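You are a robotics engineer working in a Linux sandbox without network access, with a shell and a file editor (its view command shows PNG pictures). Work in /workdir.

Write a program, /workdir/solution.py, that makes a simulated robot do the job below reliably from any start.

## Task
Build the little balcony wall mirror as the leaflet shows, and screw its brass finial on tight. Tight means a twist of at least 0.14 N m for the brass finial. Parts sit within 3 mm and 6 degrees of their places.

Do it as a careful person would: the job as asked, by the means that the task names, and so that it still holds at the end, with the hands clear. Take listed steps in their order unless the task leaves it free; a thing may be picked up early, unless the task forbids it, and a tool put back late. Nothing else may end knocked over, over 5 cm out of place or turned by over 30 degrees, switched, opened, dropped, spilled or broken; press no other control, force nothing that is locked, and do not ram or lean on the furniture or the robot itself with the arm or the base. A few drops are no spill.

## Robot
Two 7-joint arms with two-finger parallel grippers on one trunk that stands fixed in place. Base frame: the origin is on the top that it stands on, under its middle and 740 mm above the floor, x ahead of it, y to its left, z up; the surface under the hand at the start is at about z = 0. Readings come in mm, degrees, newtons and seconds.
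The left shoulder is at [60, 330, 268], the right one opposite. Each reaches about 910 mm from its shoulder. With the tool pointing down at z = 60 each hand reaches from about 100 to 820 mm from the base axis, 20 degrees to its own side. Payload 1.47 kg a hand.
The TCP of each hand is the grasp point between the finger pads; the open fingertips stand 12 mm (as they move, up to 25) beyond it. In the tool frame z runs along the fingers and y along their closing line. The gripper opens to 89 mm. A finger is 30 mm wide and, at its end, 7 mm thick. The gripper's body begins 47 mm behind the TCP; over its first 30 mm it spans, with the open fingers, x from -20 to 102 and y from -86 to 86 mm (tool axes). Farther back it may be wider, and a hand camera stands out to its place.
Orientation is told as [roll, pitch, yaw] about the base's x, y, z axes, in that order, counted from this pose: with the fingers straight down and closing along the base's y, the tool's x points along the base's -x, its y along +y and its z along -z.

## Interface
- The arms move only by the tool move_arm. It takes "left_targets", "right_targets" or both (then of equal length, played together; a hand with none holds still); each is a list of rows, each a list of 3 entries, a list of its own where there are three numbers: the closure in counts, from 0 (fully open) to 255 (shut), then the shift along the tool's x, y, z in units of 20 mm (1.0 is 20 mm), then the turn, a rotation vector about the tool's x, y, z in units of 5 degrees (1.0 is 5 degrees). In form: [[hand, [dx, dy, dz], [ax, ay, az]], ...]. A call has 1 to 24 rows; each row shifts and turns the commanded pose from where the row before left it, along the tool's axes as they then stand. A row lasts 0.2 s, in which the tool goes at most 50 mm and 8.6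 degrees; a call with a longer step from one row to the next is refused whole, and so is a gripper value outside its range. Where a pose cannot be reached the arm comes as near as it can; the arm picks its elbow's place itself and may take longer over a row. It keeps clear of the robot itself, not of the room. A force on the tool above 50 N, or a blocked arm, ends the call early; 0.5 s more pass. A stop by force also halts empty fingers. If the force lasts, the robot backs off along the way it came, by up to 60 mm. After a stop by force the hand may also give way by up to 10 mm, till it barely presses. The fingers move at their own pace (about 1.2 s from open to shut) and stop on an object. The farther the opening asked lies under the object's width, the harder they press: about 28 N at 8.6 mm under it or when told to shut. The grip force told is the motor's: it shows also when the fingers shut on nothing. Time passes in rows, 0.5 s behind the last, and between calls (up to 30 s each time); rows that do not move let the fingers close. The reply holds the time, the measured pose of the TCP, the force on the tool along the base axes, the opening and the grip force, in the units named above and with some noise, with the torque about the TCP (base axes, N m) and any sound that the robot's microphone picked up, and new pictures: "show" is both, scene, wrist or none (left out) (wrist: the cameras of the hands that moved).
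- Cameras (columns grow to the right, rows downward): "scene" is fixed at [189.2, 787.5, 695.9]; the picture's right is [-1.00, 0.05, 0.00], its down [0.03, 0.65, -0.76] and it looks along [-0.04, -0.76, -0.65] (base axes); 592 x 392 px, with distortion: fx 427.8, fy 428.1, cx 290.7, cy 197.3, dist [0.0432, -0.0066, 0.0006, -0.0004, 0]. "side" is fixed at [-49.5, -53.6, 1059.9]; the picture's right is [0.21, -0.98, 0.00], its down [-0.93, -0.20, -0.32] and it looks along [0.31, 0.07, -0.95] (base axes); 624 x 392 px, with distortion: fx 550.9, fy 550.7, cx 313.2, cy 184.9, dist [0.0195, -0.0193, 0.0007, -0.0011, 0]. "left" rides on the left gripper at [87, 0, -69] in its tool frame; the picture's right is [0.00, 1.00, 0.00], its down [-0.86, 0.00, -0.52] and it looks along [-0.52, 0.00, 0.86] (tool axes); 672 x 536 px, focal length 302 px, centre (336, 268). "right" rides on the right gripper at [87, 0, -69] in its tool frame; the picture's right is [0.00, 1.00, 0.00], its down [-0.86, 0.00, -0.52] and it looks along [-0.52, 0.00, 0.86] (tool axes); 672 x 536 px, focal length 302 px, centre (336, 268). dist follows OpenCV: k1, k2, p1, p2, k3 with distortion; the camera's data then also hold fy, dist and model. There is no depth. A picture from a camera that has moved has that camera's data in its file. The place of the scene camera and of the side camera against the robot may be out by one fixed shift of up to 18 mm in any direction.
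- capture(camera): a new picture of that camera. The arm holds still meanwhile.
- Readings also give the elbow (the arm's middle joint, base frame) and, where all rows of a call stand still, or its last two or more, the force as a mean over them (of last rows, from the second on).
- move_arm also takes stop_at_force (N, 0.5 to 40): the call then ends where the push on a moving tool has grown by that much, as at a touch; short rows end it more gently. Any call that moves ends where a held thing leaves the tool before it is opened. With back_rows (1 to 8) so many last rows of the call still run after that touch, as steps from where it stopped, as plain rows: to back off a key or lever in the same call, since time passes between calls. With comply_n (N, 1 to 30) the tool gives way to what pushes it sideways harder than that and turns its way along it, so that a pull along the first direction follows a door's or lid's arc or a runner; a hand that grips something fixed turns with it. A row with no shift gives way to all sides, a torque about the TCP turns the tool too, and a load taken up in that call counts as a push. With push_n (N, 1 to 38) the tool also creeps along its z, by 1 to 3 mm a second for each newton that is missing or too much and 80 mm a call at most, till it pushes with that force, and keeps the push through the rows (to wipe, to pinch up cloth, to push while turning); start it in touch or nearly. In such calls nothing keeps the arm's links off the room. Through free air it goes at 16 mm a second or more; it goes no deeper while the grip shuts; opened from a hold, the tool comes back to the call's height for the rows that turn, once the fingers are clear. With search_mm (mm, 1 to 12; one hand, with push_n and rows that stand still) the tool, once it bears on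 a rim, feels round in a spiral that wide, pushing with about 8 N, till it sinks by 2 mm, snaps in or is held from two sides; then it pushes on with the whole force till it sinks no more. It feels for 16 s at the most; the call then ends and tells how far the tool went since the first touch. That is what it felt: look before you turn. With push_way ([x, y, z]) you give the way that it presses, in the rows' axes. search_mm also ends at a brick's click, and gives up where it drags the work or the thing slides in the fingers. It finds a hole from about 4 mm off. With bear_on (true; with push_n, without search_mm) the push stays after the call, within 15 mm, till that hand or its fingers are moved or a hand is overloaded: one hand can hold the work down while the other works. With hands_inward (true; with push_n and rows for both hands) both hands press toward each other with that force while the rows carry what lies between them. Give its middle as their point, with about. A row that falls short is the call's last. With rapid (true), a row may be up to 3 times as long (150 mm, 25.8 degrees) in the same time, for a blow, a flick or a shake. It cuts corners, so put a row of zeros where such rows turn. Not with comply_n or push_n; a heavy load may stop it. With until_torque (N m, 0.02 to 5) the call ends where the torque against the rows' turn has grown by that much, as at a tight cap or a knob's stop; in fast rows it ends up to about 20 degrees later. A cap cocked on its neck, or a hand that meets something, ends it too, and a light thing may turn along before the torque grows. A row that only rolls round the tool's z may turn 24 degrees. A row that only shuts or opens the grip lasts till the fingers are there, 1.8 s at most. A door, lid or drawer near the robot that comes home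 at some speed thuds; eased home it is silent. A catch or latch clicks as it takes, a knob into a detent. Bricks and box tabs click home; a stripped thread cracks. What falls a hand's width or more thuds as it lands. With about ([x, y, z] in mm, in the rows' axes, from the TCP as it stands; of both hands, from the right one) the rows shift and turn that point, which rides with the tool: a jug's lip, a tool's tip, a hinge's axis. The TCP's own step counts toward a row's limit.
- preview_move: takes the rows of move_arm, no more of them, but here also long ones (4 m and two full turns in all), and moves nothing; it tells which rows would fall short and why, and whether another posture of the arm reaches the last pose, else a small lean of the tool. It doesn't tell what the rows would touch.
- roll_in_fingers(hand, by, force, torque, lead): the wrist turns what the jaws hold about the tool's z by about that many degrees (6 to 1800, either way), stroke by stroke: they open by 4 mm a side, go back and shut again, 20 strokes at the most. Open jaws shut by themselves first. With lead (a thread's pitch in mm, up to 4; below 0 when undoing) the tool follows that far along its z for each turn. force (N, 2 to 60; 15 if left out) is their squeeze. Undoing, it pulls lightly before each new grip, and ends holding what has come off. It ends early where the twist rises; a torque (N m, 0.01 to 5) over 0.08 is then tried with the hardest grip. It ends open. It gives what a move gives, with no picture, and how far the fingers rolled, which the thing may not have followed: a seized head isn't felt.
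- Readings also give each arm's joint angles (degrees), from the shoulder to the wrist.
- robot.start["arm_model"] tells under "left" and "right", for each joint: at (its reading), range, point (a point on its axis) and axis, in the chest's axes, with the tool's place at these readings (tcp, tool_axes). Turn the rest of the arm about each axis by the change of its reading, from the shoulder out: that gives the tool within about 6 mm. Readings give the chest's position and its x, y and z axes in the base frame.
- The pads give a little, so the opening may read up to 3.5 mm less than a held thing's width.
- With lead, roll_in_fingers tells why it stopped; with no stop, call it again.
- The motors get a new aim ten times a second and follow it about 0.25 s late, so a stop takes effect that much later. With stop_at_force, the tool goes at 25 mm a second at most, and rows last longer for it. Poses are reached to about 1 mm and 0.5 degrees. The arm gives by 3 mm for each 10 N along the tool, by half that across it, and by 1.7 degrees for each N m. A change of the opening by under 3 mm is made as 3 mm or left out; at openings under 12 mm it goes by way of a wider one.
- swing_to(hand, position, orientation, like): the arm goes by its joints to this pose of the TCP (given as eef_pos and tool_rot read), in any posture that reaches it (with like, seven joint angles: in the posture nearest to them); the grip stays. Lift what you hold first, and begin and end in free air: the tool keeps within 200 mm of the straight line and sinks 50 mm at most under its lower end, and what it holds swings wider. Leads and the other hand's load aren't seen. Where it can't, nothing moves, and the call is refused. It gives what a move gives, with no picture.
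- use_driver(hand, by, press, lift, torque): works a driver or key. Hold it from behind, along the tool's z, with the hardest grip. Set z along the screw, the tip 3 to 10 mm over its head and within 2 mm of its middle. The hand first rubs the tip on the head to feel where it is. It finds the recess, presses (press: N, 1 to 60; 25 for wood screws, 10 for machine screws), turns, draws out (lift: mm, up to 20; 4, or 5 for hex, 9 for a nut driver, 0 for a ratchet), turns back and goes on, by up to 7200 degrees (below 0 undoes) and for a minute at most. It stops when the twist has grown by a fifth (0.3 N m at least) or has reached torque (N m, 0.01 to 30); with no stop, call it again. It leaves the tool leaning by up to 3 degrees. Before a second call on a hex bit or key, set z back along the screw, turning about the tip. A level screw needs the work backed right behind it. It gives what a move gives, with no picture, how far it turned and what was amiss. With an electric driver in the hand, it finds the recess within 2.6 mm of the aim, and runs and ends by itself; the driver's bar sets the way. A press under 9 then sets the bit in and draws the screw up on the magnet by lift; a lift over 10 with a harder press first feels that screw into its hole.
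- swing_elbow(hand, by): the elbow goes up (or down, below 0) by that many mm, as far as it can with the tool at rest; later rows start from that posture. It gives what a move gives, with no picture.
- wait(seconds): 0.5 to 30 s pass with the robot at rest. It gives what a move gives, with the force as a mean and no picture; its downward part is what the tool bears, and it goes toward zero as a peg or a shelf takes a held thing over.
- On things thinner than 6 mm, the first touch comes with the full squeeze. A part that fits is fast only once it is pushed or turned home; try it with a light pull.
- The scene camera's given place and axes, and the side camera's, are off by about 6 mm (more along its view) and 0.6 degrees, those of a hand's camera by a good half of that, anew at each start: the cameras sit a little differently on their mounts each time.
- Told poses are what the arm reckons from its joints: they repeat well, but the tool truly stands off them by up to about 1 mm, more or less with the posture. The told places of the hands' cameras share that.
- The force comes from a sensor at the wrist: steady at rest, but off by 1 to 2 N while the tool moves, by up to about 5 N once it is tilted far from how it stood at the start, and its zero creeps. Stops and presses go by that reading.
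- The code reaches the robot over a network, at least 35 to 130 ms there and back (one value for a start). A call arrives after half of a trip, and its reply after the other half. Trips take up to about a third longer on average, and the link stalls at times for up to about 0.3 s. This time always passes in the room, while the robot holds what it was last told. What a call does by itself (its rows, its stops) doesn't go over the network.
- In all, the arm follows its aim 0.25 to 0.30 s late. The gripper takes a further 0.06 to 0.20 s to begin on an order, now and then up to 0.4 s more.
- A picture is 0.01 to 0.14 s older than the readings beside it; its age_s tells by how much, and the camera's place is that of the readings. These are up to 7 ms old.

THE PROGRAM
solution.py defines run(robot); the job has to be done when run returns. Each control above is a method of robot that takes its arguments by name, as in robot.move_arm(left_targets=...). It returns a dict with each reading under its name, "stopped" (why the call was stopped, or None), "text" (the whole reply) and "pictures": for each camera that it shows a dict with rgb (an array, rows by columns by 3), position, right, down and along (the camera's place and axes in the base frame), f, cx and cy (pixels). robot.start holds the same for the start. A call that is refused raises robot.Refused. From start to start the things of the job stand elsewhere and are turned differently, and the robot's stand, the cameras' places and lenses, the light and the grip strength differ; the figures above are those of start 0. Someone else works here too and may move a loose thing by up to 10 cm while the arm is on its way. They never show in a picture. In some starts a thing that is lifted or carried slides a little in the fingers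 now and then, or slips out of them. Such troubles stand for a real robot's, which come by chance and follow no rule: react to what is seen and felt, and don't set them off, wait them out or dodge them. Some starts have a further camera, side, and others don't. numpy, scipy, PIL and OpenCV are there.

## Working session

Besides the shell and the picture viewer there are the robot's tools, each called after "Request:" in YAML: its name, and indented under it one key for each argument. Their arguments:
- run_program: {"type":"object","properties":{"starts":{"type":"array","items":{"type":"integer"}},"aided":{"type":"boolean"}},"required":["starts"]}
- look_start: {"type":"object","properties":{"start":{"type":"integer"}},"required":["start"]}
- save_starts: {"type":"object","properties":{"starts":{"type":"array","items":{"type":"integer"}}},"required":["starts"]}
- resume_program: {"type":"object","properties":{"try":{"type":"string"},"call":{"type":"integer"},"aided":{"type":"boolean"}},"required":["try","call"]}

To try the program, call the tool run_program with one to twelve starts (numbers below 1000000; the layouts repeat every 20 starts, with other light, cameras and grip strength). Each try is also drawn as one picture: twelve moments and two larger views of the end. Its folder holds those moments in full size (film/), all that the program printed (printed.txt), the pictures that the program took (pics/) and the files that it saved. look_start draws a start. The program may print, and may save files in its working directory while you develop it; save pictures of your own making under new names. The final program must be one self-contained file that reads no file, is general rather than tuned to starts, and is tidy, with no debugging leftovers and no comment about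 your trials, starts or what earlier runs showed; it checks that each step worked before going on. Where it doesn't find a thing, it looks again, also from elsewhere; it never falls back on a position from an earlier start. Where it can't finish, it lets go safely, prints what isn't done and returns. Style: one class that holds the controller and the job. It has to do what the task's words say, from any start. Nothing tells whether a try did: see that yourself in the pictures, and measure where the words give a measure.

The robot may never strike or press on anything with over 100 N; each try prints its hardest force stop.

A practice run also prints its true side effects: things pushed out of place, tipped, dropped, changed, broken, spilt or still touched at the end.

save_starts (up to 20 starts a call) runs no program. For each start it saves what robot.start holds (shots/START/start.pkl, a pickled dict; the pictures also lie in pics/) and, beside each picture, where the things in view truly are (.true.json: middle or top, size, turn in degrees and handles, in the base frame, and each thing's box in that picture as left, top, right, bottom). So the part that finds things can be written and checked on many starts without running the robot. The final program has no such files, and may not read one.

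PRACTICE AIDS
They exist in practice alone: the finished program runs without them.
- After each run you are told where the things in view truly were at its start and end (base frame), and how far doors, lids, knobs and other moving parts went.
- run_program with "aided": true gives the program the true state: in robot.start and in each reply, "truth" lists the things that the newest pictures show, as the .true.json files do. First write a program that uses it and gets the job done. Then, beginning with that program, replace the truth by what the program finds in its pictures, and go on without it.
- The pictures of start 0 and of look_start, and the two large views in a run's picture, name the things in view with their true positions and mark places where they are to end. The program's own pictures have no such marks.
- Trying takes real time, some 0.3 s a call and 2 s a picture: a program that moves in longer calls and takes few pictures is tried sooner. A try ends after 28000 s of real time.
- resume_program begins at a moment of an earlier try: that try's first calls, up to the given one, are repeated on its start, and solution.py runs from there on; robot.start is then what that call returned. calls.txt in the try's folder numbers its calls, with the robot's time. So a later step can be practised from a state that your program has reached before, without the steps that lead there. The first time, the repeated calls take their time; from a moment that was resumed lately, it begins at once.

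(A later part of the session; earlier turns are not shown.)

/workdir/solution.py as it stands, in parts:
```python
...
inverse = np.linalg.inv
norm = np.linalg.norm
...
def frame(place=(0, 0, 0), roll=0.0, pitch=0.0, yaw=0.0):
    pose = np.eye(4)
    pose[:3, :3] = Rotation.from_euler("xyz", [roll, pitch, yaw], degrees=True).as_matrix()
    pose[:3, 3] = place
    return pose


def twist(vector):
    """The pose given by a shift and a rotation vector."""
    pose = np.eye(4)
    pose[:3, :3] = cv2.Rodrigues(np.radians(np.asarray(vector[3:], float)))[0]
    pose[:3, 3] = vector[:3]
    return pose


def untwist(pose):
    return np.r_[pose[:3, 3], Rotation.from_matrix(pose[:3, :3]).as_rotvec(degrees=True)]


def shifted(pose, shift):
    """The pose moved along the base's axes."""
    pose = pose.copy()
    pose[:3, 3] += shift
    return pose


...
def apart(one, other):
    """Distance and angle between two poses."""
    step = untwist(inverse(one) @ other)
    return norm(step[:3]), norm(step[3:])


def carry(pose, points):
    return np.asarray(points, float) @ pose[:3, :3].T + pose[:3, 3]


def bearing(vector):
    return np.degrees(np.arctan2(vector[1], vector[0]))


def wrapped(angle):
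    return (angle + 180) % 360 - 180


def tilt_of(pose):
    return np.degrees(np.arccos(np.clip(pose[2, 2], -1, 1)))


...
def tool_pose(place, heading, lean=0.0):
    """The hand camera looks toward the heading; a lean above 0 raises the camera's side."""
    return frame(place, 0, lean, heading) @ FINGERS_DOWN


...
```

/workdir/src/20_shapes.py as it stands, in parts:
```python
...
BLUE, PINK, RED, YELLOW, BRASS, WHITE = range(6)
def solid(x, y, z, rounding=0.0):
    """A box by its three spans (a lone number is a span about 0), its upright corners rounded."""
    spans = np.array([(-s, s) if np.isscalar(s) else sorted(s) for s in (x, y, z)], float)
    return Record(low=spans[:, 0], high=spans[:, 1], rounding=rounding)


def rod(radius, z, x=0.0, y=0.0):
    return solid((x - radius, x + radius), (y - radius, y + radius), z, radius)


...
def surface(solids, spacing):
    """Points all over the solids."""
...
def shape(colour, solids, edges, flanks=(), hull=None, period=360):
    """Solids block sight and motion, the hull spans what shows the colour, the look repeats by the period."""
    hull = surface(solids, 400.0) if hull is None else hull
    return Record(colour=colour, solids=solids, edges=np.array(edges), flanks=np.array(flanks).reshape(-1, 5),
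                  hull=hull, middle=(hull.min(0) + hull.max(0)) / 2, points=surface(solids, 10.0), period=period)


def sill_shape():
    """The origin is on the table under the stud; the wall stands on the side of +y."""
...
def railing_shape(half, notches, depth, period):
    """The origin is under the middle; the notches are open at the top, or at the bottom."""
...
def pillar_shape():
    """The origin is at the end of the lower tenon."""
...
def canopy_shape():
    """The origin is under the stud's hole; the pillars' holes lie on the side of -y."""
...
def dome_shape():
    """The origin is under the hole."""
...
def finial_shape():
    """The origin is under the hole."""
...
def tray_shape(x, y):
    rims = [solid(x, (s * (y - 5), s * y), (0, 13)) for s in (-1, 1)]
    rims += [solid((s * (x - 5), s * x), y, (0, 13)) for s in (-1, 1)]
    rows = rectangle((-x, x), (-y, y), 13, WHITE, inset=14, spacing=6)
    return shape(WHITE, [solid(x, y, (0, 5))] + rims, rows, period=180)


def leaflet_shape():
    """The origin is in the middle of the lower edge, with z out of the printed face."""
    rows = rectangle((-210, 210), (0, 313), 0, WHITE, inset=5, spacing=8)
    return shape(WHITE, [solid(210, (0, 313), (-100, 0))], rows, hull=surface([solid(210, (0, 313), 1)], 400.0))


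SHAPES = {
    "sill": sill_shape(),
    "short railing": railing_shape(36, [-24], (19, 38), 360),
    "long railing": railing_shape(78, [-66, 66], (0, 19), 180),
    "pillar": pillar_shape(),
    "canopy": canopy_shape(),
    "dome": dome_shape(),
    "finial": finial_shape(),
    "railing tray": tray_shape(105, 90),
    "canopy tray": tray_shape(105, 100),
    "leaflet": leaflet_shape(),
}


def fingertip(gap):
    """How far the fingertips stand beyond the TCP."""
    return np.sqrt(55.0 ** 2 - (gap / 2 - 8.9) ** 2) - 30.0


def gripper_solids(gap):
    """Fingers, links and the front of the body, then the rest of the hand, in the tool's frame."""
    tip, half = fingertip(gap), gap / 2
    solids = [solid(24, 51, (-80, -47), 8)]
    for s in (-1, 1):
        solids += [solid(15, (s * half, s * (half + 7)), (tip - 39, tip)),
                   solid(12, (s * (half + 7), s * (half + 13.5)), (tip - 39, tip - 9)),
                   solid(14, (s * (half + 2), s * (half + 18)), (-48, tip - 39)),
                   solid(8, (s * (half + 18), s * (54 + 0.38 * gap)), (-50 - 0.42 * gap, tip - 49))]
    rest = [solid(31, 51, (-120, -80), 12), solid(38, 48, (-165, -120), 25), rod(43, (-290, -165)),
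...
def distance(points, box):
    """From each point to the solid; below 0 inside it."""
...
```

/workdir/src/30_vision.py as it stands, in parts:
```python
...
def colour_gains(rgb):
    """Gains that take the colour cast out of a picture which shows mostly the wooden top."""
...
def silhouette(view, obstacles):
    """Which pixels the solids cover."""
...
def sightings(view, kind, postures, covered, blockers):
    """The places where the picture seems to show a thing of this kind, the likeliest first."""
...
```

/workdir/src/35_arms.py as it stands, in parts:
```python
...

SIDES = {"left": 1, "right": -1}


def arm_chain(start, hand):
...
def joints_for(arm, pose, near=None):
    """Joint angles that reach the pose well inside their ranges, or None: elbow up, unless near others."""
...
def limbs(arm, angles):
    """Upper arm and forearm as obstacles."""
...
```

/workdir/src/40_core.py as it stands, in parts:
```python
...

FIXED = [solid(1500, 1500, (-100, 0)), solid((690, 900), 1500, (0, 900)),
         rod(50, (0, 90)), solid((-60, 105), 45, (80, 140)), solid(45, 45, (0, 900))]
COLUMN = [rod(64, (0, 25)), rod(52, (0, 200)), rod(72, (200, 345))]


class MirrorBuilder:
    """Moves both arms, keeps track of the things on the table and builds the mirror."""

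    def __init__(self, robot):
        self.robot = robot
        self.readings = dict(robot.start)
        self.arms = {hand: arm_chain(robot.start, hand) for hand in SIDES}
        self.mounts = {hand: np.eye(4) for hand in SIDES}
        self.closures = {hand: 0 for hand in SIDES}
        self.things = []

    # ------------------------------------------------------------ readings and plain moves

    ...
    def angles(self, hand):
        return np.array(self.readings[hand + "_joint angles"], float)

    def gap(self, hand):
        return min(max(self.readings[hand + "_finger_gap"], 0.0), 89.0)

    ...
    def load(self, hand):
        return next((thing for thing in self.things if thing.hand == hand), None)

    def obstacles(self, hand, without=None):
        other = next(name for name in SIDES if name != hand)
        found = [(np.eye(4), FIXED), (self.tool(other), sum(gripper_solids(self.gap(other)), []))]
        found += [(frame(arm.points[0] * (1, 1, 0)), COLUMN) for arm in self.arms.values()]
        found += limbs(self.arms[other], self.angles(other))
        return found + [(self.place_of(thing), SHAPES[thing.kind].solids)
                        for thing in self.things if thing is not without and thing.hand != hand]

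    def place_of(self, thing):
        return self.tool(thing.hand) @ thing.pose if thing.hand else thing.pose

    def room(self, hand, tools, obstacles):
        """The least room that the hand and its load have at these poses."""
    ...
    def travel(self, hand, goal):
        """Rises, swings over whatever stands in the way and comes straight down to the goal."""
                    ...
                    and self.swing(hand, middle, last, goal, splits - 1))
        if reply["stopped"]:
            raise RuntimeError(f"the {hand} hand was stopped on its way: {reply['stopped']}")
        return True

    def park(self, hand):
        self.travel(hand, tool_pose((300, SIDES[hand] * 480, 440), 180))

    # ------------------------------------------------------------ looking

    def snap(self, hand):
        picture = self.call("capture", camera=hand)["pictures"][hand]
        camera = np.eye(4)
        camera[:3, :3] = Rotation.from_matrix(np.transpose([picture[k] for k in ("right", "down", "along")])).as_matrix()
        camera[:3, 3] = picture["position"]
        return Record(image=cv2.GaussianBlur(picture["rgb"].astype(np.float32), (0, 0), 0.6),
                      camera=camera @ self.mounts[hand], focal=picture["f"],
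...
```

View /workdir/pics/a.png

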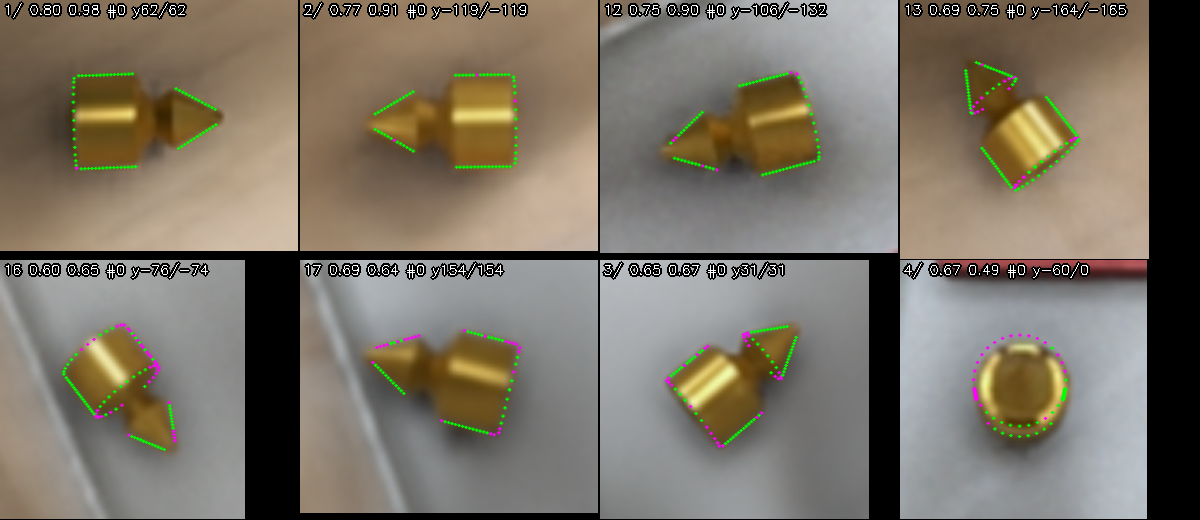

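```bash
cd /workdir && python3 - <<'E'
import re
s=open('src/20_shapes.py').read()
s=s.replace('''    return shape(WHITE, [solid(210, (0, 313), (-100, 0))], rows, hull=surface([solid(210, (0, 313), 1)], 400.0))''',
'''    return shape(WHITE, [solid(215, (-5, 320), (-100, 5))], rows, hull=surface([solid(210, (0, 313), 1)], 400.0))''')
s=s.replace('''SHAPES = {
    "sill": sill_shape(),
    "short railing": railing_shape(36, [-24], (19, 38), 360),
    "long railing": railing_shape(78, [-66, 66], (0, 19), 180),
    "pillar": pillar_shape(),
    "canopy": canopy_shape(),
    "dome": dome_shape(),
    "finial": finial_shape(),
    "railing tray": tray_shape(105, 90),
    "canopy tray": tray_shape(105, 100),
    "leaflet": leaflet_shape(),
}
''','''SHAPES = {
    "leaflet": leaflet_shape(),
    "railing tray": tray_shape(105, 90),
    "canopy tray": tray_shape(105, 100),
    "sill": sill_shape(),
    "canopy": canopy_shape(),
    "long railing": railing_shape(78, [-66, 66], (0, 19), 180),
    "short railing": railing_shape(36, [-24], (19, 38), 360),
    "pillar": pillar_shape(),
    "dome": dome_shape(),
    "finial": finial_shape(),
}
TRAYS = ("railing tray", "canopy tray")
PAIRS = ("short railing", "pillar")

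# The ways in which a thing can rest on a floor at z = 0.
POSTURES = {kind: [frame()] for kind in SHAPES}
POSTURES["leaflet"] = [frame(roll=58)]
POSTURES["pillar"] = [frame((0, 0, 2)), frame((0, 0, 8.5), pitch=90)]
POSTURES["finial"] += [frame((0, 0, 10.1), pitch=90)]
POSTURES["long railing"] += [frame((0, 0, 3), roll=90)]
POSTURES["short railing"] += [frame((0, 0, 3), roll=90), frame((0, 0, 3), roll=-90)]


def likenesses(kind):
    """The turns about its own z after which a thing looks the same."""
    return [frame(yaw=angle) for angle in range(0, 360, SHAPES[kind].period or 15)]
''')
open('src/20_shapes.py','w').write(s)
E
cat > src/38_plan.py <<'E'
# ---------------------------------------------------------------- grasps and steps

def grasp(width, contact, heading, lean, bite, aside=0.0, cost=0.0):
    """The tool's pose in a part's frame. The fingertips pass the contact point by the bite."""
    tool = tool_pose(contact, heading, lean) @ frame((-aside, 0, bite - fingertip(width)))
    return Record(tool=tool, width=width, cost=cost + abs(lean) / 15)


def railing_grasps(places, headings):
    return [grasp(6, (x, 0, 30), heading, lean, 9, cost=abs(x) / 25)
            for x in places for heading in headings for lean in range(-40, 41, 10)]


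def round_grasps(width, height, bites, leans):
    """Leaning fingers take the part near their lower corner."""
    return [grasp(width, (0, 0, height), 0, lean, bite, -np.sign(lean) * aside, (bites[0] - bite + aside) / 5)
            for lean in leans for bite in bites for aside in ((0, 5, 10) if lean else (0,))]


GRASPS = {
    "short railing": railing_grasps((0, -8, -16, -22), (0, 180)),
    "long railing": railing_grasps((0, -20, 20, -40, 40, -50, 50), (0,)),
    "pillar": [grasp(17, (0, 0, 104), 0, lean, 16 if abs(lean) < 30 else 7) for lean in range(-30, 91, 10)],
    "canopy": [grasp(54, (0, 0, 16), heading, 0, 3.5) for heading in (0, 90, 180, 270)],
    "dome": round_grasps(50, 8, (5, 3.5), range(-30, 41, 10)),
    "finial": round_grasps(20, 7, (5,), (0,)),
}
LYING_FINIAL_GRASPS = [grasp(20, (0, 0, 7), 0, 90, 7.5, -10)]

# In the leaflet's order: the part, its seat in the sill's frame, and how far above the seat it first meets it.
STEPS = [Record(kind=kind, seat=seat, entry=entry, hand=hand) for kind, seat, entry, hand in (
    ("short railing", frame((-66, -16, 9), yaw=90), 9, "left"),
    ("short railing", frame((66, -16, 9), yaw=90), 9, "left"),
    ("long railing", frame((0, -40, 9)), 38, "left"),
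    ("pillar", frame((-46, -18, 9)), 9, "left"),
    ("pillar", frame((46, -18, 9)), 9, "left"),
    ("canopy", frame((0, 0, 118)), 58, "right"),
    ("dome", frame((0, 0, 140)), 36, "right"),
    ("finial", frame((0, 0, 168)), 8, "right"),
)]

# Where the right hand looks from, as place, heading and lean; the left hand takes the mirror images.
LOOKOUTS = [((260, -220, 400), 0, 0), ((360, -200, 370), 180, 10), ((190, -230, 300), 135, 25),
            ((340, -450, 370), 180, 10), ((380, 0, 400), 180, 10), ((300, -400, 380), 90, 10),
            ((330, -100, 380), -90, 10), ((200, 0, 420), -30, 0)]


def lookout(hand, number):
    (x, y, z), heading, lean = LOOKOUTS[number]
    return tool_pose((x, -SIDES[hand] * y, z), -SIDES[hand] * heading, lean)


def viewpoint(target, reach, heading, lean):
    """The tool's pose that shows the target from that far, just in front of the fingers."""
    tool = tool_pose((0, 0, 0), heading, lean)
    return shifted(tool, target - carry(tool, np.add((87, 0, -69), np.multiply(reach, (-0.39, 0, 0.92)))))


E
python3 - <<'E'
s=open('/workdir/src/40_core.py').read()
s=s[:s.index('    # ------------------------------------------------------------ looking')]
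s=s.replace('''        self.closures = {hand: 0 for hand in SIDES}
        self.things = []
''','''        self.closures = {hand: 0 for hand in SIDES}
        self.casts = {hand: [] for hand in SIDES}
        self.things = []
''')
s=s.replace('thing.hand == hand','thing.carrier == hand').replace('thing.hand != hand','thing.carrier != hand')
s=s.replace('''        return self.tool(thing.hand) @ thing.pose if thing.hand else thing.pose
''','''        """A thing's pose is kept in the frame of its carrier: a hand, the sill or none."""
        if thing.carrier in SIDES:
            return self.tool(thing.carrier) @ thing.pose
        return self.sill.pose @ thing.pose if thing.carrier else thing.pose

    def loose(self, kind):
        return [thing for thing in self.things if thing.kind == kind and thing.carrier is None]

    @property
    def sill(self):
        return self.loose("sill")[0]
''')
s=s.replace('''    def obstacles(self, hand, without=None):
        other = next(name for name in SIDES if name != hand)
        found = [(np.eye(4), FIXED), (self.tool(other), sum(gripper_solids(self.gap(other)), []))]
        found += [(frame(arm.points[0] * (1, 1, 0)), COLUMN) for arm in self.arms.values()]
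        found += limbs(self.arms[other], self.angles(other))
        return found + [(self.place_of(thing), SHAPES[thing.kind].solids)
                        for thing in self.things if thing is not without and thing.carrier != hand]
''','''    def robot_parts(self, hand):
        """The trunk and the other arm."""
        other = OTHER[hand]
        found = [(np.eye(4), TRUNK), (self.tool(other), sum(gripper_solids(self.gap(other)), []))]
        found += [(frame(arm.points[0] * (1, 1, 0)), COLUMN) for arm in self.arms.values()]
        return found + limbs(self.arms[other], self.angles(other))

    def solids_of(self, things):
        return [(self.place_of(thing), SHAPES[thing.kind].solids) for thing in things]

    def obstacles(self, hand, without=None):
        things = [thing for thing in self.things if thing is not without and thing.carrier != hand]
        return [(np.eye(4), ROOM if self.loose("leaflet") else UNSEEN)] + self.robot_parts(hand) + self.solids_of(things)
''')
s=s.replace('''FIXED = [solid(1500, 1500, (-100, 0)), solid((690, 900), 1500, (0, 900)),
         rod(50, (0, 90)), solid((-60, 105), 45, (80, 140)), solid(45, 45, (0, 900))]
''','''ROOM = [solid(1500, 1500, (-100, 0)), solid((690, 900), 1500, (0, 900))]
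UNSEEN = ROOM + [solid((120, 700), 900, (0, 180)), solid((470, 700), 900, (0, 270))]
TRUNK = [rod(50, (0, 90)), solid((-60, 105), 45, (80, 140)), solid(45, 45, (0, 900))]
''')
s=s.replace('''        self.travel(hand, tool_pose((300, SIDES[hand] * 480, 440), 180))
''','''        goal = tool_pose((300, SIDES[hand] * 480, 440), 180)
        if apart(self.tool(hand), goal)[0] > 10:
            self.travel(hand, goal)
''')
open('/workdir/src/40_core.py','w').write(s)
s=open('/workdir/src/35_arms.py').read()
s=s.replace('''SIDES = {"left": 1, "right": -1}
''','''SIDES = {"left": 1, "right": -1}
OTHER = {"left": "right", "right": "left"}
''')
open('/workdir/src/35_arms.py','w').write(s)
E
cat > src/50_look.py <<'E'
    # ------------------------------------------------------------ looking

    def snap(self, hand):
        picture = self.call("capture", camera=hand)["pictures"][hand]
        axes = np.transpose([picture[name] for name in ("right", "down", "along")])
        camera = np.eye(4)
        camera[:3, :3], camera[:3, 3] = Rotation.from_matrix(axes).as_matrix(), picture["position"]
        if len(self.casts[hand]) < 7:
            self.casts[hand].append(colour_gains(picture["rgb"]))
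        image = np.float32(picture["rgb"] * np.median(self.casts[hand], axis=0))
        return Record(image=cv2.GaussianBlur(image, (0, 0), 0.6), camera=camera @ self.mounts[hand],
                      focal=picture["f"], centre=np.array([picture["cx"], picture["cy"]]),
                      hand=hand, tool=self.tool(hand), gap=self.gap(hand))

    def blockers(self, view, without=()):
        """What may hide a thing in the picture."""
        things = [thing for thing in self.things if thing.trust > TRUSTED and thing.kind not in TRAYS
                  and not any(thing is other for other in without)]
        return [(view.tool, gripper_solids(view.gap)[0])] + self.solids_of(things)

    def floor_at(self, point):
        trays = [thing for thing in self.things if thing.kind in TRAYS]
        inside = any(distance(carry(inverse(tray.pose), [(*point[:2], 2)]), SHAPES[tray.kind].solids[0])[0] < 0
                     for tray in trays)
        return 5.0 if inside else 0.0

    def settled(self, kind, pose):
        """The nearest pose in which the thing rests on the table or on a tray."""
        posture = max(POSTURES[kind], key=lambda posture: posture[2, :3] @ pose[2, :3])
        rest = frame(yaw=bearing((pose @ inverse(posture))[:3, 0])) @ posture
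        middle = carry(pose, SHAPES[kind].middle)
        floor = self.floor_at(middle) if kind in GRASPS else 0.0
        return shifted(rest, np.r_[(middle - carry(rest, SHAPES[kind].middle))[:2], floor])

    def refit(self, view, kind, pose, blockers):
        guess = self.settled(kind, pose)
        middle = frame(carry(guess, SHAPES[kind].middle))
        return fit(view, SHAPES[kind], guess, middle, (4, 4, 1, 0.3, 0.3, 4), blockers)

    def track(self, view, thing):
        """Fits a resting thing where it was last seen. Tells whether the picture shows it there."""
        model, blockers = SHAPES[thing.kind], self.blockers(view, [thing])
        result = self.refit(view, thing.kind, thing.pose, blockers)
        middle = frame(carry(result.pose, model.middle))
        if result.seen < (0.15 if thing.kind == "sill" else 0.5) or not in_range(view, thing.kind, result.pose):
            return False
        if thing.kind in ("short railing", "canopy") and result.match > TRUSTED:
            turned_round = self.refit(view, thing.kind, middle @ frame(yaw=180) @ inverse(middle) @ result.pose, blockers)
            thing.lead += result.match - turned_round.match
            if thing.lead < 0:
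                result, thing.lead = turned_round, -thing.lead
        thing.trust = result.match
        if result.match > TRUSTED:
            thing.pose = result.pose
        return result.match > TRUSTED

    def spot(self, view, kind):
        """All things of this kind that the picture shows."""
        model, order = SHAPES[kind], list(SHAPES)
        known = [thing for thing in self.things if thing.trust > TRUSTED and thing.kind not in TRAYS
                 and (thing.carrier or order.index(thing.kind) < order.index(kind))]
        masks = [(view.tool, gripper_solids(view.gap)[0])] + self.solids_of(known)
        covered = silhouette(view, masks + (self.robot_parts(view.hand) if kind in ("dome", "finial") else []))
        postures = POSTURES[kind] if kind in self.upset else POSTURES[kind][:1]
        blockers, found = self.blockers(view, self.loose(kind)), []
        for sighting in sightings(view, kind, postures, covered, blockers):
            result = self.refit(view, kind, sighting.pose, blockers)
            if (result.seen > 0.6 and result.match > max(TRUSTED, FOUND - sighting.score)
                    and in_range(view, kind, result.pose)):
                found.append(Record(kind=kind, pose=result.pose, carrier=None, trust=result.match, lead=0.0))
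        return found

    def review(self, view, kinds=tuple(SHAPES)):
        """Brings the loose things up to date with the picture, and adds those that are missing."""
        for kind in kinds:
            loose = self.loose(kind)
            wanted = 1 + (kind in PAIRS) - sum(thing.kind == kind for thing in self.things if thing.carrier)
            for thing in loose:
                self.track(view, thing)
            if len(loose) == wanted and all(thing.trust > SURE for thing in loose):
                continue
            kept = []
            for thing in sorted(loose + self.spot(view, kind), key=lambda thing: -thing.trust - thing.lead):
                if len(kept) < wanted and all(self.spacing(thing, other) > 12 for other in kept):
                    kept.append(thing)
            self.things = [thing for thing in self.things if thing.kind != kind or thing.carrier] + kept

    def spacing(self, one, other):
        return norm(np.subtract(*(carry(self.place_of(thing), SHAPES[thing.kind].middle) for thing in (one, other))))

    def look_from(self, hand, pose):
        self.park(OTHER[hand])
        self.travel(hand, pose)
        view = self.snap(hand)
        self.review(view)
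        return view

    def locate(self, hand, kind):
        """The surest loose thing of this kind; while there is none, both hands go round their lookouts."""
        for side, number in [(side, n) for side in (hand, OTHER[hand]) for n in range(len(LOOKOUTS))] + [(None, 0)]:
            trusted = [thing for thing in self.loose(kind) if thing.trust > TRUSTED]
            if trusted:
                return max(trusted, key=lambda thing: thing.trust)
            if side and joints_for(self.arms[side], lookout(side, number)) is not None:
                self.look_from(side, lookout(side, number))
        raise RuntimeError(f"the {kind} is nowhere to be seen")

    def calibrate(self, hand):
        """Finds how the hand's camera truly sits, from pictures of the sill taken all round."""
        model, centre = SHAPES["sill"], frame((0, 0, 50))
        self.locate(hand, "sill")
        way = bearing(self.sill.pose[:3, 3] - self.arms[hand].points[0])
        shots = []
        for turn, reach, lean in ((50, 330, 20), (115, 370, 0), (180, 310, 25), (245, 370, 0), (310, 330, 20)):
            pose = viewpoint(carry(self.sill.pose, centre[:3, 3]), reach, way - SIDES[hand] * turn, lean)
            if joints_for(self.arms[hand], pose) is None or self.room(hand, [pose], self.obstacles(hand)) < 25:
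                continue
            view = self.look_from(hand, pose)
            result = fit(view, model, self.sill.pose, self.sill.pose @ centre, (8, 8, 8, 2, 2, 4),
                         self.blockers(view, [self.sill]), (10, 6, 4, 3, 2, 2))
            if result.match > TRUSTED and result.seen > 0.5:
                shots.append((view.camera, inverse(view.camera) @ result.pose @ centre))
        rest = self.settled("sill", self.sill.pose) @ centre

        def misses(changes):
            back = inverse(rest @ twist(changes[6:]))
            errors = [untwist(back @ camera @ twist(changes[:6]) @ seen) / (0.5, 0.5, 1, 0.3, 0.3, 0.15)
                      for camera, seen in shots]
            return np.concatenate(errors + [changes / (3, 3, 3, 0.4, 0.4, 0.4, 99, 99, 0.3, 0.05, 0.05, 99)])

        answer = least_squares(misses, np.zeros(12))
        if len(shots) < 3 or np.abs(answer.fun).max() > 5:
            raise RuntimeError(f"the {hand} camera's pictures of the sill disagree")
        self.mounts[hand] = self.mounts[hand] @ twist(answer.x[:6])
        self.sill.pose = rest @ twist(answer.x[6:]) @ inverse(centre)

    def survey(self, hand):
        for number in (0, 1, 2) if hand == "right" else (1,):
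            self.look_from(hand, lookout(hand, number))
        self.locate(hand, "leaflet")
        self.calibrate(hand)

E
cat >> src/30_vision.py <<'E'
def in_range(view, kind, pose):
    """Whether the thing shows large enough to be judged."""
    size = np.ptp(SHAPES[kind].hull, axis=0).prod() ** (1 / 3)
    return size * view.focal / norm(carry(pose, SHAPES[kind].middle) - view.camera[:3, 3]) > 14


E
python3 - <<'E'
s=open('/workdir/src/40_core.py').read()
s=s.replace('''

class MirrorBuilder''','''
# Shares of a contour that match the picture: enough to believe in a thing, and to stop looking for a better one.
TRUSTED, SURE = 0.5, 0.7
FOUND = 1.05


class MirrorBuilder''',1)
s=s.replace('''        self.things = []
''','''        self.things = []
        self.upset = {"finial"}
''')
open('/workdir/src/40_core.py','w').write(s)
E
cat > dev/prac.py <<'E'


# ---- practice wrapper (logging only)
import pickle,time,traceback
np.set_printoptions(precision=1,suppress=True,linewidth=200)
KIND={'mirror wall sill':'sill','short railing':'short railing','long railing':'long railing','turned pillar':'pillar','red canopy':'canopy','white dome':'dome','brass finial':'finial','balcony mirror leaflet':'leaflet','canopy tray':'canopy tray','railing tray':'railing tray'}
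LOG=open('log.txt','w')
def log(*a): print(*a,file=LOG,flush=True)
def brief(p): return '%s y%.1f t%.1f'%(p[:3,3].round(1),bearing(p[:3,0]) if tilt_of(p)<45 or abs(p[2,0])<0.5 else bearing(p[:3,2]),tilt_of(p))
_fit=fit; FITS=[]
def fit(view,model,guess,pivot,spread,*a,**k):
    r=_fit(view,model,guess,pivot,spread,*a,**k); return r
class P(MirrorBuilder):
    n=0; views=None
    def call(self,control,**a):
        try: r=super().call(control,**a)
        except self.robot.Refused as e: log('   REFUSED',control,str(e)[:200]); raise
        self.n+=1
        h=a.get('hand') or ('left' if 'left_targets' in a else 'right')
        if control=='preview_move': log('   #%d preview'%self.n,r['text'][:200])
        elif control!='capture' and (r['stopped'] or set(a)-{'left_targets','right_targets','hand','position','orientation','like'} or 'sound' in r['text'].lower() or 'hear' in r['text'].lower()):
            log('   #%d t%.0f'%(self.n,r['time']),control,{k:v for k,v in a.items() if 'targets' not in k and k not in('hand','position','orientation','like')},'->',np.array(r[h+'_eef_pos']),'F',np.array(r[h+'_force']),'gap',r[h+'_finger_gap'],'|',r['stopped'],'|',' '.join(l for l in r['text'].split('\n') if not l.startswith(('left_','right_','time','chest')))[:260])
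        return r
    def snap(self,hand):
        v=super().snap(hand); v.n=self.n
        self.views=self.views or {}
        self.views[self.n]=dict(camera=v.camera,focal=v.focal,centre=v.centre,tool=v.tool,gap=v.gap,hand=hand,gains=np.median(self.casts[hand],axis=0),truth=self.readings.get('truth'),before=[(t.kind,self.place_of(t),t.carrier,t.trust) for t in self.things])
        self.last=self.n
        return v
    def note(self):
        if self.views:
            self.views[self.last]['after']=[(t.kind,self.place_of(t),t.carrier,t.trust) for t in self.things]
    def review(self,view,*a,**k):
        t0=time.process_time(); super().review(view,*a,**k); self.note()
        log('#%d review %s %.1fs:'%(self.n,view.hand,time.process_time()-t0),' '.join('%s%s:%.2f%s'%(t.kind[:3],t.kind.split()[-1][0],t.trust,self.err(t)) for t in self.things if not t.carrier))
    def err(self,t):
        tr=[x for x in self.readings.get('truth') or [] if KIND.get(x['name'])==t.kind]
        if not tr or t.kind=='leaflet': return ''
        m=SHAPES[t.kind]; pts=surface(m.solids,400.); c=carry(self.place_of(t),(pts.min(0)+pts.max(0))/2)
        x=min(tr,key=lambda x:norm(c-x['centre'])); e=norm(c-x['centre']); dy=wrapped(bearing(self.place_of(t)[:3,0])-x['yaw']) if m.period else 0
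        if m.period==180: dy=wrapped(2*dy)/2
        return '(e%.0f,%.0f)'%(e,dy) if e>2.5 or abs(dy)>2.5 else ''
    def calibrate(self,hand):
        super().calibrate(hand); log('calibrated',hand,untwist(self.mounts[hand]).round(2).tolist(),'sill',brief(self.sill.pose))
    def save(self):
        pickle.dump(self.views,open('views.pkl','wb'))
E
cat > dev/run_survey.py <<'E'
def run(robot):
    b=P(robot)
    try:
        b.survey('right'); b.survey('left')
        for t in b.things: log(t.kind,brief(t.pose),round(t.trust,2),round(t.lead,2))
    except Exception: log(traceback.format_exc()); print(traceback.format_exc()[-300:])
    b.save()
E
cat > mk.sh <<'E'
#!/bin/sh
cd /workdir && cat src/*.py dev/prac.py dev/$1.py > solution.py && python3 -c "exec(open('solution.py').read().replace(\"open('log.txt','w')\",'None'))" && wc -l solution.py
E
chmod +x mk.sh; ./mk.sh run_survey
```

```text
1064 solution.py
```

Request:
run_program:
  starts: [0,2,5]
  aided: true

```text
start 0: the program ran to its end; ended at 131 s after 47 calls; force stops 0; side effects: none; picture: runs/009_start0/film.png
truly, at the start (base frame, mm): mirror wall sill middle [303.0, 4.0, 88.0], turned 111.0 degrees; short railing middle [266.0, 381.0, 24.0], turned -91.0 degrees; short railing middle [264.0, 285.0, 24.0], turned -91.0 degrees; long railing middle [325.0, 332.0, 24.0], turned -91.0 degrees; turned pillar middle [213.0, 375.0, 66.0], turned -91.0 degrees; turned pillar middle [211.0, 295.0, 66.0], turned -91.0 degrees; red canopy middle [356.0, -262.0, 16.0], turned -91.0 degrees; white dome middle [247.0, -237.0, 19.0], turned 76.0 degrees; brass finial middle [101.0, -181.0, 10.0], turned -151.0 degrees; balcony mirror leaflet middle [589.0, -231.0, 133.0],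 turned -95.0 degrees; canopy tray middle [317.0, -262.0, 7.0], turned -91.0 degrees; railing tray middle [270.0, 333.0, 8.0], turned -91.0 degrees
truly, at the end (base frame, mm): mirror wall sill middle [303.0, 4.0, 88.0], turned 111.0 degrees; short railing middle [266.0, 381.0, 24.0], turned -91.0 degrees; short railing middle [264.0, 285.0, 24.0], turned -91.0 degrees; long railing middle [325.0, 332.0, 24.0], turned -91.0 degrees; turned pillar middle [213.0, 375.0, 66.0], turned -91.0 degrees; turned pillar middle [211.0, 295.0, 66.0], turned -91.0 degrees; red canopy middle [356.0, -262.0, 16.0], turned -91.0 degrees; white dome middle [247.0, -237.0, 19.0], turned 76.0 degrees; brass finial middle [101.0, -181.0, 10.0], turned -151.0 degrees
; b.survey('left')
    ~~~~~~~~^^^^^^^^^
  File "solution.py", line 1009, in survey
    self.locate(hand, "leaflet")
    ~~~~~~~~~~~^^^^^^^^^^^^^^^^^
  File "solution.py", line 975, in locate
    raise RuntimeError(f"the {kind} is nowhere to be seen")
RuntimeError: the leaflet is nowhere to be seen

start 2: the program ran to its end; ended at 124 s after 46 calls; force stops 0; side effects: none; picture: runs/009_start2/film.png
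truly, at the start (base frame, mm): mirror wall sill middle [255.0, 89.0, 88.0], turned 79.0 degrees; short railing middle [250.0, 412.0, 24.0], turned -101.0 degrees; short railing middle [232.0, 318.0, 24.0], turned -101.0 degrees; long railing middle [300.0, 353.0, 24.0], turned -101.0 degrees; turned pillar middle [197.0, 414.0, 66.0], turned -101.0 degrees; turned pillar middle [182.0, 335.0, 66.0], turned -101.0 degrees; red canopy middle [304.0, -222.0, 16.0], turned -91.0 degrees; white dome middle [39.0, -208.0, 14.0], turned 51.0 degrees; brass finial middle [122.0, -160.0, 10.0], turned -119.0 degrees; balcony mirror leaflet middle [493.0, -254.0, 133.0], turned -94.0 degrees
truly, at the end (base frame, mm): mirror wall sill middle [255.0, 89.0, 88.0], turned 79.0 degrees; short railing middle [250.0, 412.0, 24.0], turned -101.0 degrees; short railing middle [232.0, 318.0, 24.0], turned -101.0 degrees; long railing middle [300.0, 353.0, 24.0], turned -101.0 degrees; turned pillar middle [197.0, 414.0, 66.0], turned -101.0 degrees; turned pillar middle [182.0, 335.0, 66.0], turned -101.0 degrees; red canopy middle [304.0, -222.0, 16.0], turned -91.0 degrees; white dome middle [39.0, -208.0, 14.0], turned 51.0 degrees; brass finial middle [122.0, -160.0, 10.0], turned -119.0 degrees
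; b.survey('left')
    ~~~~~~~~^^^^^^^^^
  File "solution.py", line 1009, in survey
    self.locate(hand, "leaflet")
    ~~~~~~~~~~~^^^^^^^^^^^^^^^^^
  File "solution.py", line 975, in locate
    raise RuntimeError(f"the {kind} is nowhere to be seen")
RuntimeError: the leaflet is nowhere to be seen

start 5: the program ran to its end; ended at 155 s after 46 calls; force stops 0; side effects: none; picture: runs/009_start5/film.png
truly, at the start (base frame, mm): mirror wall sill middle [267.0, 106.0, 88.0], turned -175.0 degrees; short railing middle [270.0, 367.0, 24.0], turned -85.0 degrees; short railing middle [278.0, 271.0, 24.0], turned -85.0 degrees; long railing middle [334.0, 324.0, 24.0], turned -85.0 degrees; turned pillar middle [218.0, 355.0, 66.0], turned -85.0 degrees; turned pillar middle [224.0, 275.0, 66.0], turned -85.0 degrees; red canopy middle [349.0, -250.0, 16.0], turned -90.0 degrees; white dome middle [117.0, -194.0, 14.0], turned -102.0 degrees; brass finial middle [248.0, -305.0, 21.0], turned -90.0 degrees; railing tray middle [279.0, 320.0, 8.0], turned -85.0 degrees; balcony mirror leaflet middle [592.0, -225.0, 133.0], turned -96.0 degrees; canopy tray middle [310.0, -250.0, 7.0], turned -90.0 degrees
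truly, at the end (base frame, mm): mirror wall sill middle [267.0, 106.0, 88.0], turned -175.0 degrees; short railing middle [270.0, 367.0, 24.0], turned -85.0 degrees; short railing middle [278.0, 271.0, 24.0], turned -85.0 degrees; long railing middle [334.0, 324.0, 24.0], turned -85.0 degrees; turned pillar middle [218.0, 355.0, 66.0], turned -85.0 degrees; turned pillar middle [224.0, 275.0, 66.0], turned -85.0 degrees; red canopy middle [349.0, -250.0, 16.0], turned -90.0 degrees; white dome middle [117.0, -194.0, 14.0], turned -102.0 degrees; brass finial middle [248.0, -305.0, 21.0], turned -90.0 degrees
; b.survey('left')
    ~~~~~~~~^^^^^^^^^
  File "solution.py", line 1009, in survey
    self.locate(hand, "leaflet")
    ~~~~~~~~~~~^^^^^^^^^^^^^^^^^
  File "solution.py", line 975, in locate
    raise RuntimeError(f"the {kind} is nowhere to be seen")
RuntimeError: the leaflet is nowhere to be seen
```

```bash
cd /workdir && sed -i 's/solid(215, (-5, 320), (-100, 5))/solid(210, (0, 313), (-100, 0))/' src/20_shapes.py && head -20 runs/009_start5/log.txt; ./mk.sh run_survey
```

```text
#3 review right 5.9s: rait:0.50 cant:0.74(e3,90) sils:0.61(e5,-1) canc:0.53(e7,-1)
#5 review right 6.9s: cant:0.71(e5,-90) rait:0.49 sils:0.67(e10,1) canc:0.54(e17,-180)
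#8 review right 4.9s: cant:0.72(e13,-90) rait:0.54 sils:0.64(e15,0) canc:0.53(e6,0) domd:0.96(e8,0) finf:0.60(e7,0)
#11 review right 5.9s: cant:0.74(e12,90) domd:0.93 rait:0.60 sils:0.61(e5,-0) canc:0.54(e7,-0) finf:0.11(e7,0)
#13 review right 7.4s: domd:0.97(e9,0) rait:0.50 cant:0.88(e7,0) sils:0.67(e10,1) canc:0.53(e4,0) finf:0.25(e7,0)
#16 review right 4.5s: domd:0.97(e8,0) cant:0.97(e10,0) rait:0.46 sils:0.63(e15,0) canc:0.54(e6,-0) finf:0.61(e7,0)
#19 review right 4.0s: domd:0.97(e8,0) cant:0.93(e8,0) rait:0.47 sils:0.52(e24,3) canc:0.42(e6,-0) finf:0.33(e7,0)
#21 review right 7.2s: domd:0.86(e8,0) cant:0.90 rait:0.69 sils:0.74(e7,0) canc:0.61(e4,-0) lonr:0.58(e58,-0) finf:0.33(e7,0)
#23 review right 3.0s: domd:0.89(e8,0) cant:0.79(e8,0) rait:0.94 sils:0.09(e7,0) canc:0.28(e4,-0) lonr:0.58(e58,-0) finf:0.33(e7,0)
#25 review right 2.4s: domd:0.99(e6,0) cant:0.87(e7,0) rait:0.73 sils:0.82(e5,0) canc:0.54(e6,0) lonr:0.58(e58,-0) finf:0.33(e7,0)
#27 review right 5.9s: domd:0.99(e6,0) cant:0.99 rait:0.98 sils:0.76(e5,0) canc:0.52(e9,0) lonr:0.71(e6,-0) shor:0.78(e6,-1) pilp:0.57(e6,0) finf:0.33(e7,0)
#30 review left 6.1s: domd:0.99(e6,0) cant:1.00 sils:0.91(e4,0) rait:0.58(e568,-5) canc:0.37(e9,0) lonr:0.74(e7,0) shor:0.88(e7,-0) shor:0.74(e8,-0) pilp:0.72(e7,0) pilp:0.57(e7,0) finf:0.33(e7,0)
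#32 review left 4.3s: domd:0.91(e13,0) cant:0.98 sils:0.80(e5,-0) rait:0.76(e577,-5) lonr:0.78(e7,-0) canc:0.45(e9,0) shor:0.78(e8,-0) shor:0.76(e8,-0) pilp:0.63(e9,0) pilp:0.43(e7,0) finf:0.33(e7,0)
#35 review left 2.3s: domd:0.91(e13,0) cant:0.98 sils:0.93(e5,0) rait:0.76(e577,-5) lonr:0.81(e6,0) shor:0.98(e6,-0) shor:0.83(e6,-1) canc:0.45(e9,0) pilp:0.52(e6,0) pilp:0.01(e7,0) finf:0.33(e7,0)
#38 review left 1.1s: domd:0.91(e13,0) cant:0.98 sils:0.88(e7,0) rait:0.76(e577,-5) lonr:0.79(e7,-0) shor:0.78(e10,-0) shor:0.81(e8,-1) canc:0.45(e9,0) pilp:0.67(e12,0) pilp:0.66(e13,0) finf:0.33(e7,0)
#40 review left 3.6s: domd:0.91(e13,0) cant:1.00 sils:0.78(e5,0) rait:0.72 lonr:0.78(e7,-0) shor:0.78(e10,-0) shor:0.81(e8,-1) canc:0.47(e9,0) pilp:0.44(e12,0) pilp:0.36(e13,0) finf:0.33(e7,0)
#42 review left 1.7s: domd:0.94(e18,0) cant:1.00 sils:0.94(e8,0) rait:0.72(e575,-5) lonr:0.81(e5,-0) shor:0.80(e10,-1) shor:0.94(e9,-1) canc:0.47(e9,0) pilp:0.65(e11,0) pilp:0.33(e12,0) finf:0.72(e623,0)
#44 review left 1.4s: domd:0.94(e18,0) cant:1.00 sils:0.81(e4,0) rait:0.72(e575,-5) lonr:0.88(e9,-0) finf:0.72(e623,0) canc:0.47(e9,0) shor:0.94(e9,-1) shor:0.83(e11,-0) pilp:0.76(e15,0) pilp:0.66(e12,0)
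#46 review left 3.4s: domd:0.94(e18,0) cant:1.00 sils:0.76(e4,-0) rait:0.73 finf:0.72(e623,0) shor:0.94(e9,-1) shor:0.83(e11,-0) pilp:0.78(e14,0) pilp:0.71(e12,0) canc:0.48(e9,0) lonr:0.65(e10,-1)
Traceback (most recent call last):
1064 solution.py
```

Request:
run_program:
  starts: [0,2,5]
  aided: true

```text
start 0: the program ran to its end; ended at 136 s after 51 calls; force stops 0; side effects: none; picture: runs/010_start0/film.png
truly, at the start (base frame, mm): mirror wall sill middle [303.0, 4.0, 88.0], turned 111.0 degrees; short railing middle [266.0, 381.0, 24.0], turned -91.0 degrees; short railing middle [264.0, 285.0, 24.0], turned -91.0 degrees; long railing middle [325.0, 332.0, 24.0], turned -91.0 degrees; turned pillar middle [213.0, 375.0, 66.0], turned -91.0 degrees; turned pillar middle [211.0, 295.0, 66.0], turned -91.0 degrees; red canopy middle [356.0, -262.0, 16.0], turned -91.0 degrees; white dome middle [247.0, -237.0, 19.0], turned 76.0 degrees; brass finial middle [101.0, -181.0, 10.0], turned -151.0 degrees; balcony mirror leaflet middle [589.0, -231.0, 133.0], turned -95.0 degrees; canopy tray middle [317.0, -262.0, 7.0], turned -91.0 degrees; railing tray middle [270.0, 333.0, 8.0], turned -91.0 degrees
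truly, at the end (base frame, mm): mirror wall sill middle [303.0, 4.0, 88.0], turned 111.0 degrees; short railing middle [266.0, 381.0, 24.0], turned -91.0 degrees; short railing middle [264.0, 285.0, 24.0], turned -91.0 degrees; long railing middle [325.0, 332.0, 24.0], turned -91.0 degrees; turned pillar middle [213.0, 375.0, 66.0], turned -91.0 degrees; turned pillar middle [211.0, 295.0, 66.0], turned -91.0 degrees; red canopy middle [356.0, -262.0, 16.0], turned -91.0 degrees; white dome middle [247.0, -237.0, 19.0], turned 76.0 degrees; brass finial middle [101.0, -181.0, 10.0], turned -151.0 degrees; canopy tray middle [317.0, -262.0, 7.0], turned -91.0 degrees; balcony mirror leaflet middle [589.0, -231.0, 133.0], turned -95.0 degrees; railing tray middle [270.0, 333.0, 8.0], turned -91.0 degrees

start 2: the program ran to its end; ended at 89 s after 34 calls; force stops 0; side effects: none; picture: runs/010_start2/film.png
truly, at the start (base frame, mm): mirror wall sill middle [255.0, 89.0, 88.0], turned 79.0 degrees; short railing middle [250.0, 412.0, 24.0], turned -101.0 degrees; short railing middle [232.0, 318.0, 24.0], turned -101.0 degrees; long railing middle [300.0, 353.0, 24.0], turned -101.0 degrees; turned pillar middle [197.0, 414.0, 66.0], turned -101.0 degrees; turned pillar middle [182.0, 335.0, 66.0], turned -101.0 degrees; red canopy middle [304.0, -222.0, 16.0], turned -91.0 degrees; white dome middle [39.0, -208.0, 14.0], turned 51.0 degrees; brass finial middle [122.0, -160.0, 10.0], turned -119.0 degrees; balcony mirror leaflet middle [493.0, -254.0, 133.0], turned -94.0 degrees
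truly, at the end (base frame, mm): mirror wall sill middle [255.0, 89.0, 88.0], turned 79.0 degrees; short railing middle [250.0, 412.0, 24.0], turned -101.0 degrees; short railing middle [232.0, 318.0, 24.0], turned -101.0 degrees; long railing middle [300.0, 353.0, 24.0], turned -101.0 degrees; turned pillar middle [197.0, 414.0, 66.0], turned -101.0 degrees; turned pillar middle [182.0, 335.0, 66.0], turned -101.0 degrees; red canopy middle [304.0, -222.0, 16.0], turned -91.0 degrees; white dome middle [39.0, -208.0, 14.0], turned 51.0 degrees; brass finial middle [122.0, -160.0, 10.0], turned -119.0 degrees; railing tray middle [246.0, 364.0, 8.0], turned -101.0 degrees; canopy tray middle [265.0, -221.0, 7.0], turned -91.0 degrees; balcony mirror leaflet middle [493.0, -254.0, 133.0], turned -94.0 degrees

start 5: the program ran to its end; ended at 99 s after 33 calls; force stops 0; side effects: none; picture: runs/010_start5/film.png
truly, at the start (base frame, mm): mirror wall sill middle [267.0, 106.0, 88.0], turned -175.0 degrees; short railing middle [270.0, 367.0, 24.0], turned -85.0 degrees; short railing middle [278.0, 271.0, 24.0], turned -85.0 degrees; long railing middle [334.0, 324.0, 24.0], turned -85.0 degrees; turned pillar middle [218.0, 355.0, 66.0], turned -85.0 degrees; turned pillar middle [224.0, 275.0, 66.0], turned -85.0 degrees; red canopy middle [349.0, -250.0, 16.0], turned -90.0 degrees; white dome middle [117.0, -194.0, 14.0], turned -102.0 degrees; brass finial middle [248.0, -305.0, 21.0], turned -90.0 degrees; railing tray middle [279.0, 320.0, 8.0], turned -85.0 degrees; balcony mirror leaflet middle [592.0, -225.0, 133.0], turned -96.0 degrees; canopy tray middle [310.0, -250.0, 7.0], turned -90.0 degrees
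truly, at the end (base frame, mm): mirror wall sill middle [267.0, 106.0, 88.0], turned -175.0 degrees; short railing middle [270.0, 367.0, 24.0], turned -85.0 degrees; short railing middle [278.0, 271.0, 24.0], turned -85.0 degrees; long railing middle [334.0, 324.0, 24.0], turned -85.0 degrees; turned pillar middle [218.0, 355.0, 66.0], turned -85.0 degrees; turned pillar middle [224.0, 275.0, 66.0], turned -85.0 degrees; red canopy middle [349.0, -250.0, 16.0], turned -90.0 degrees; white dome middle [117.0, -194.0, 14.0], turned -102.0 degrees; brass finial middle [248.0, -305.0, 21.0], turned -90.0 degrees; railing tray middle [279.0, 320.0, 8.0], turned -85.0 degrees; canopy tray middle [310.0, -250.0, 7.0], turned -90.0 degrees
```

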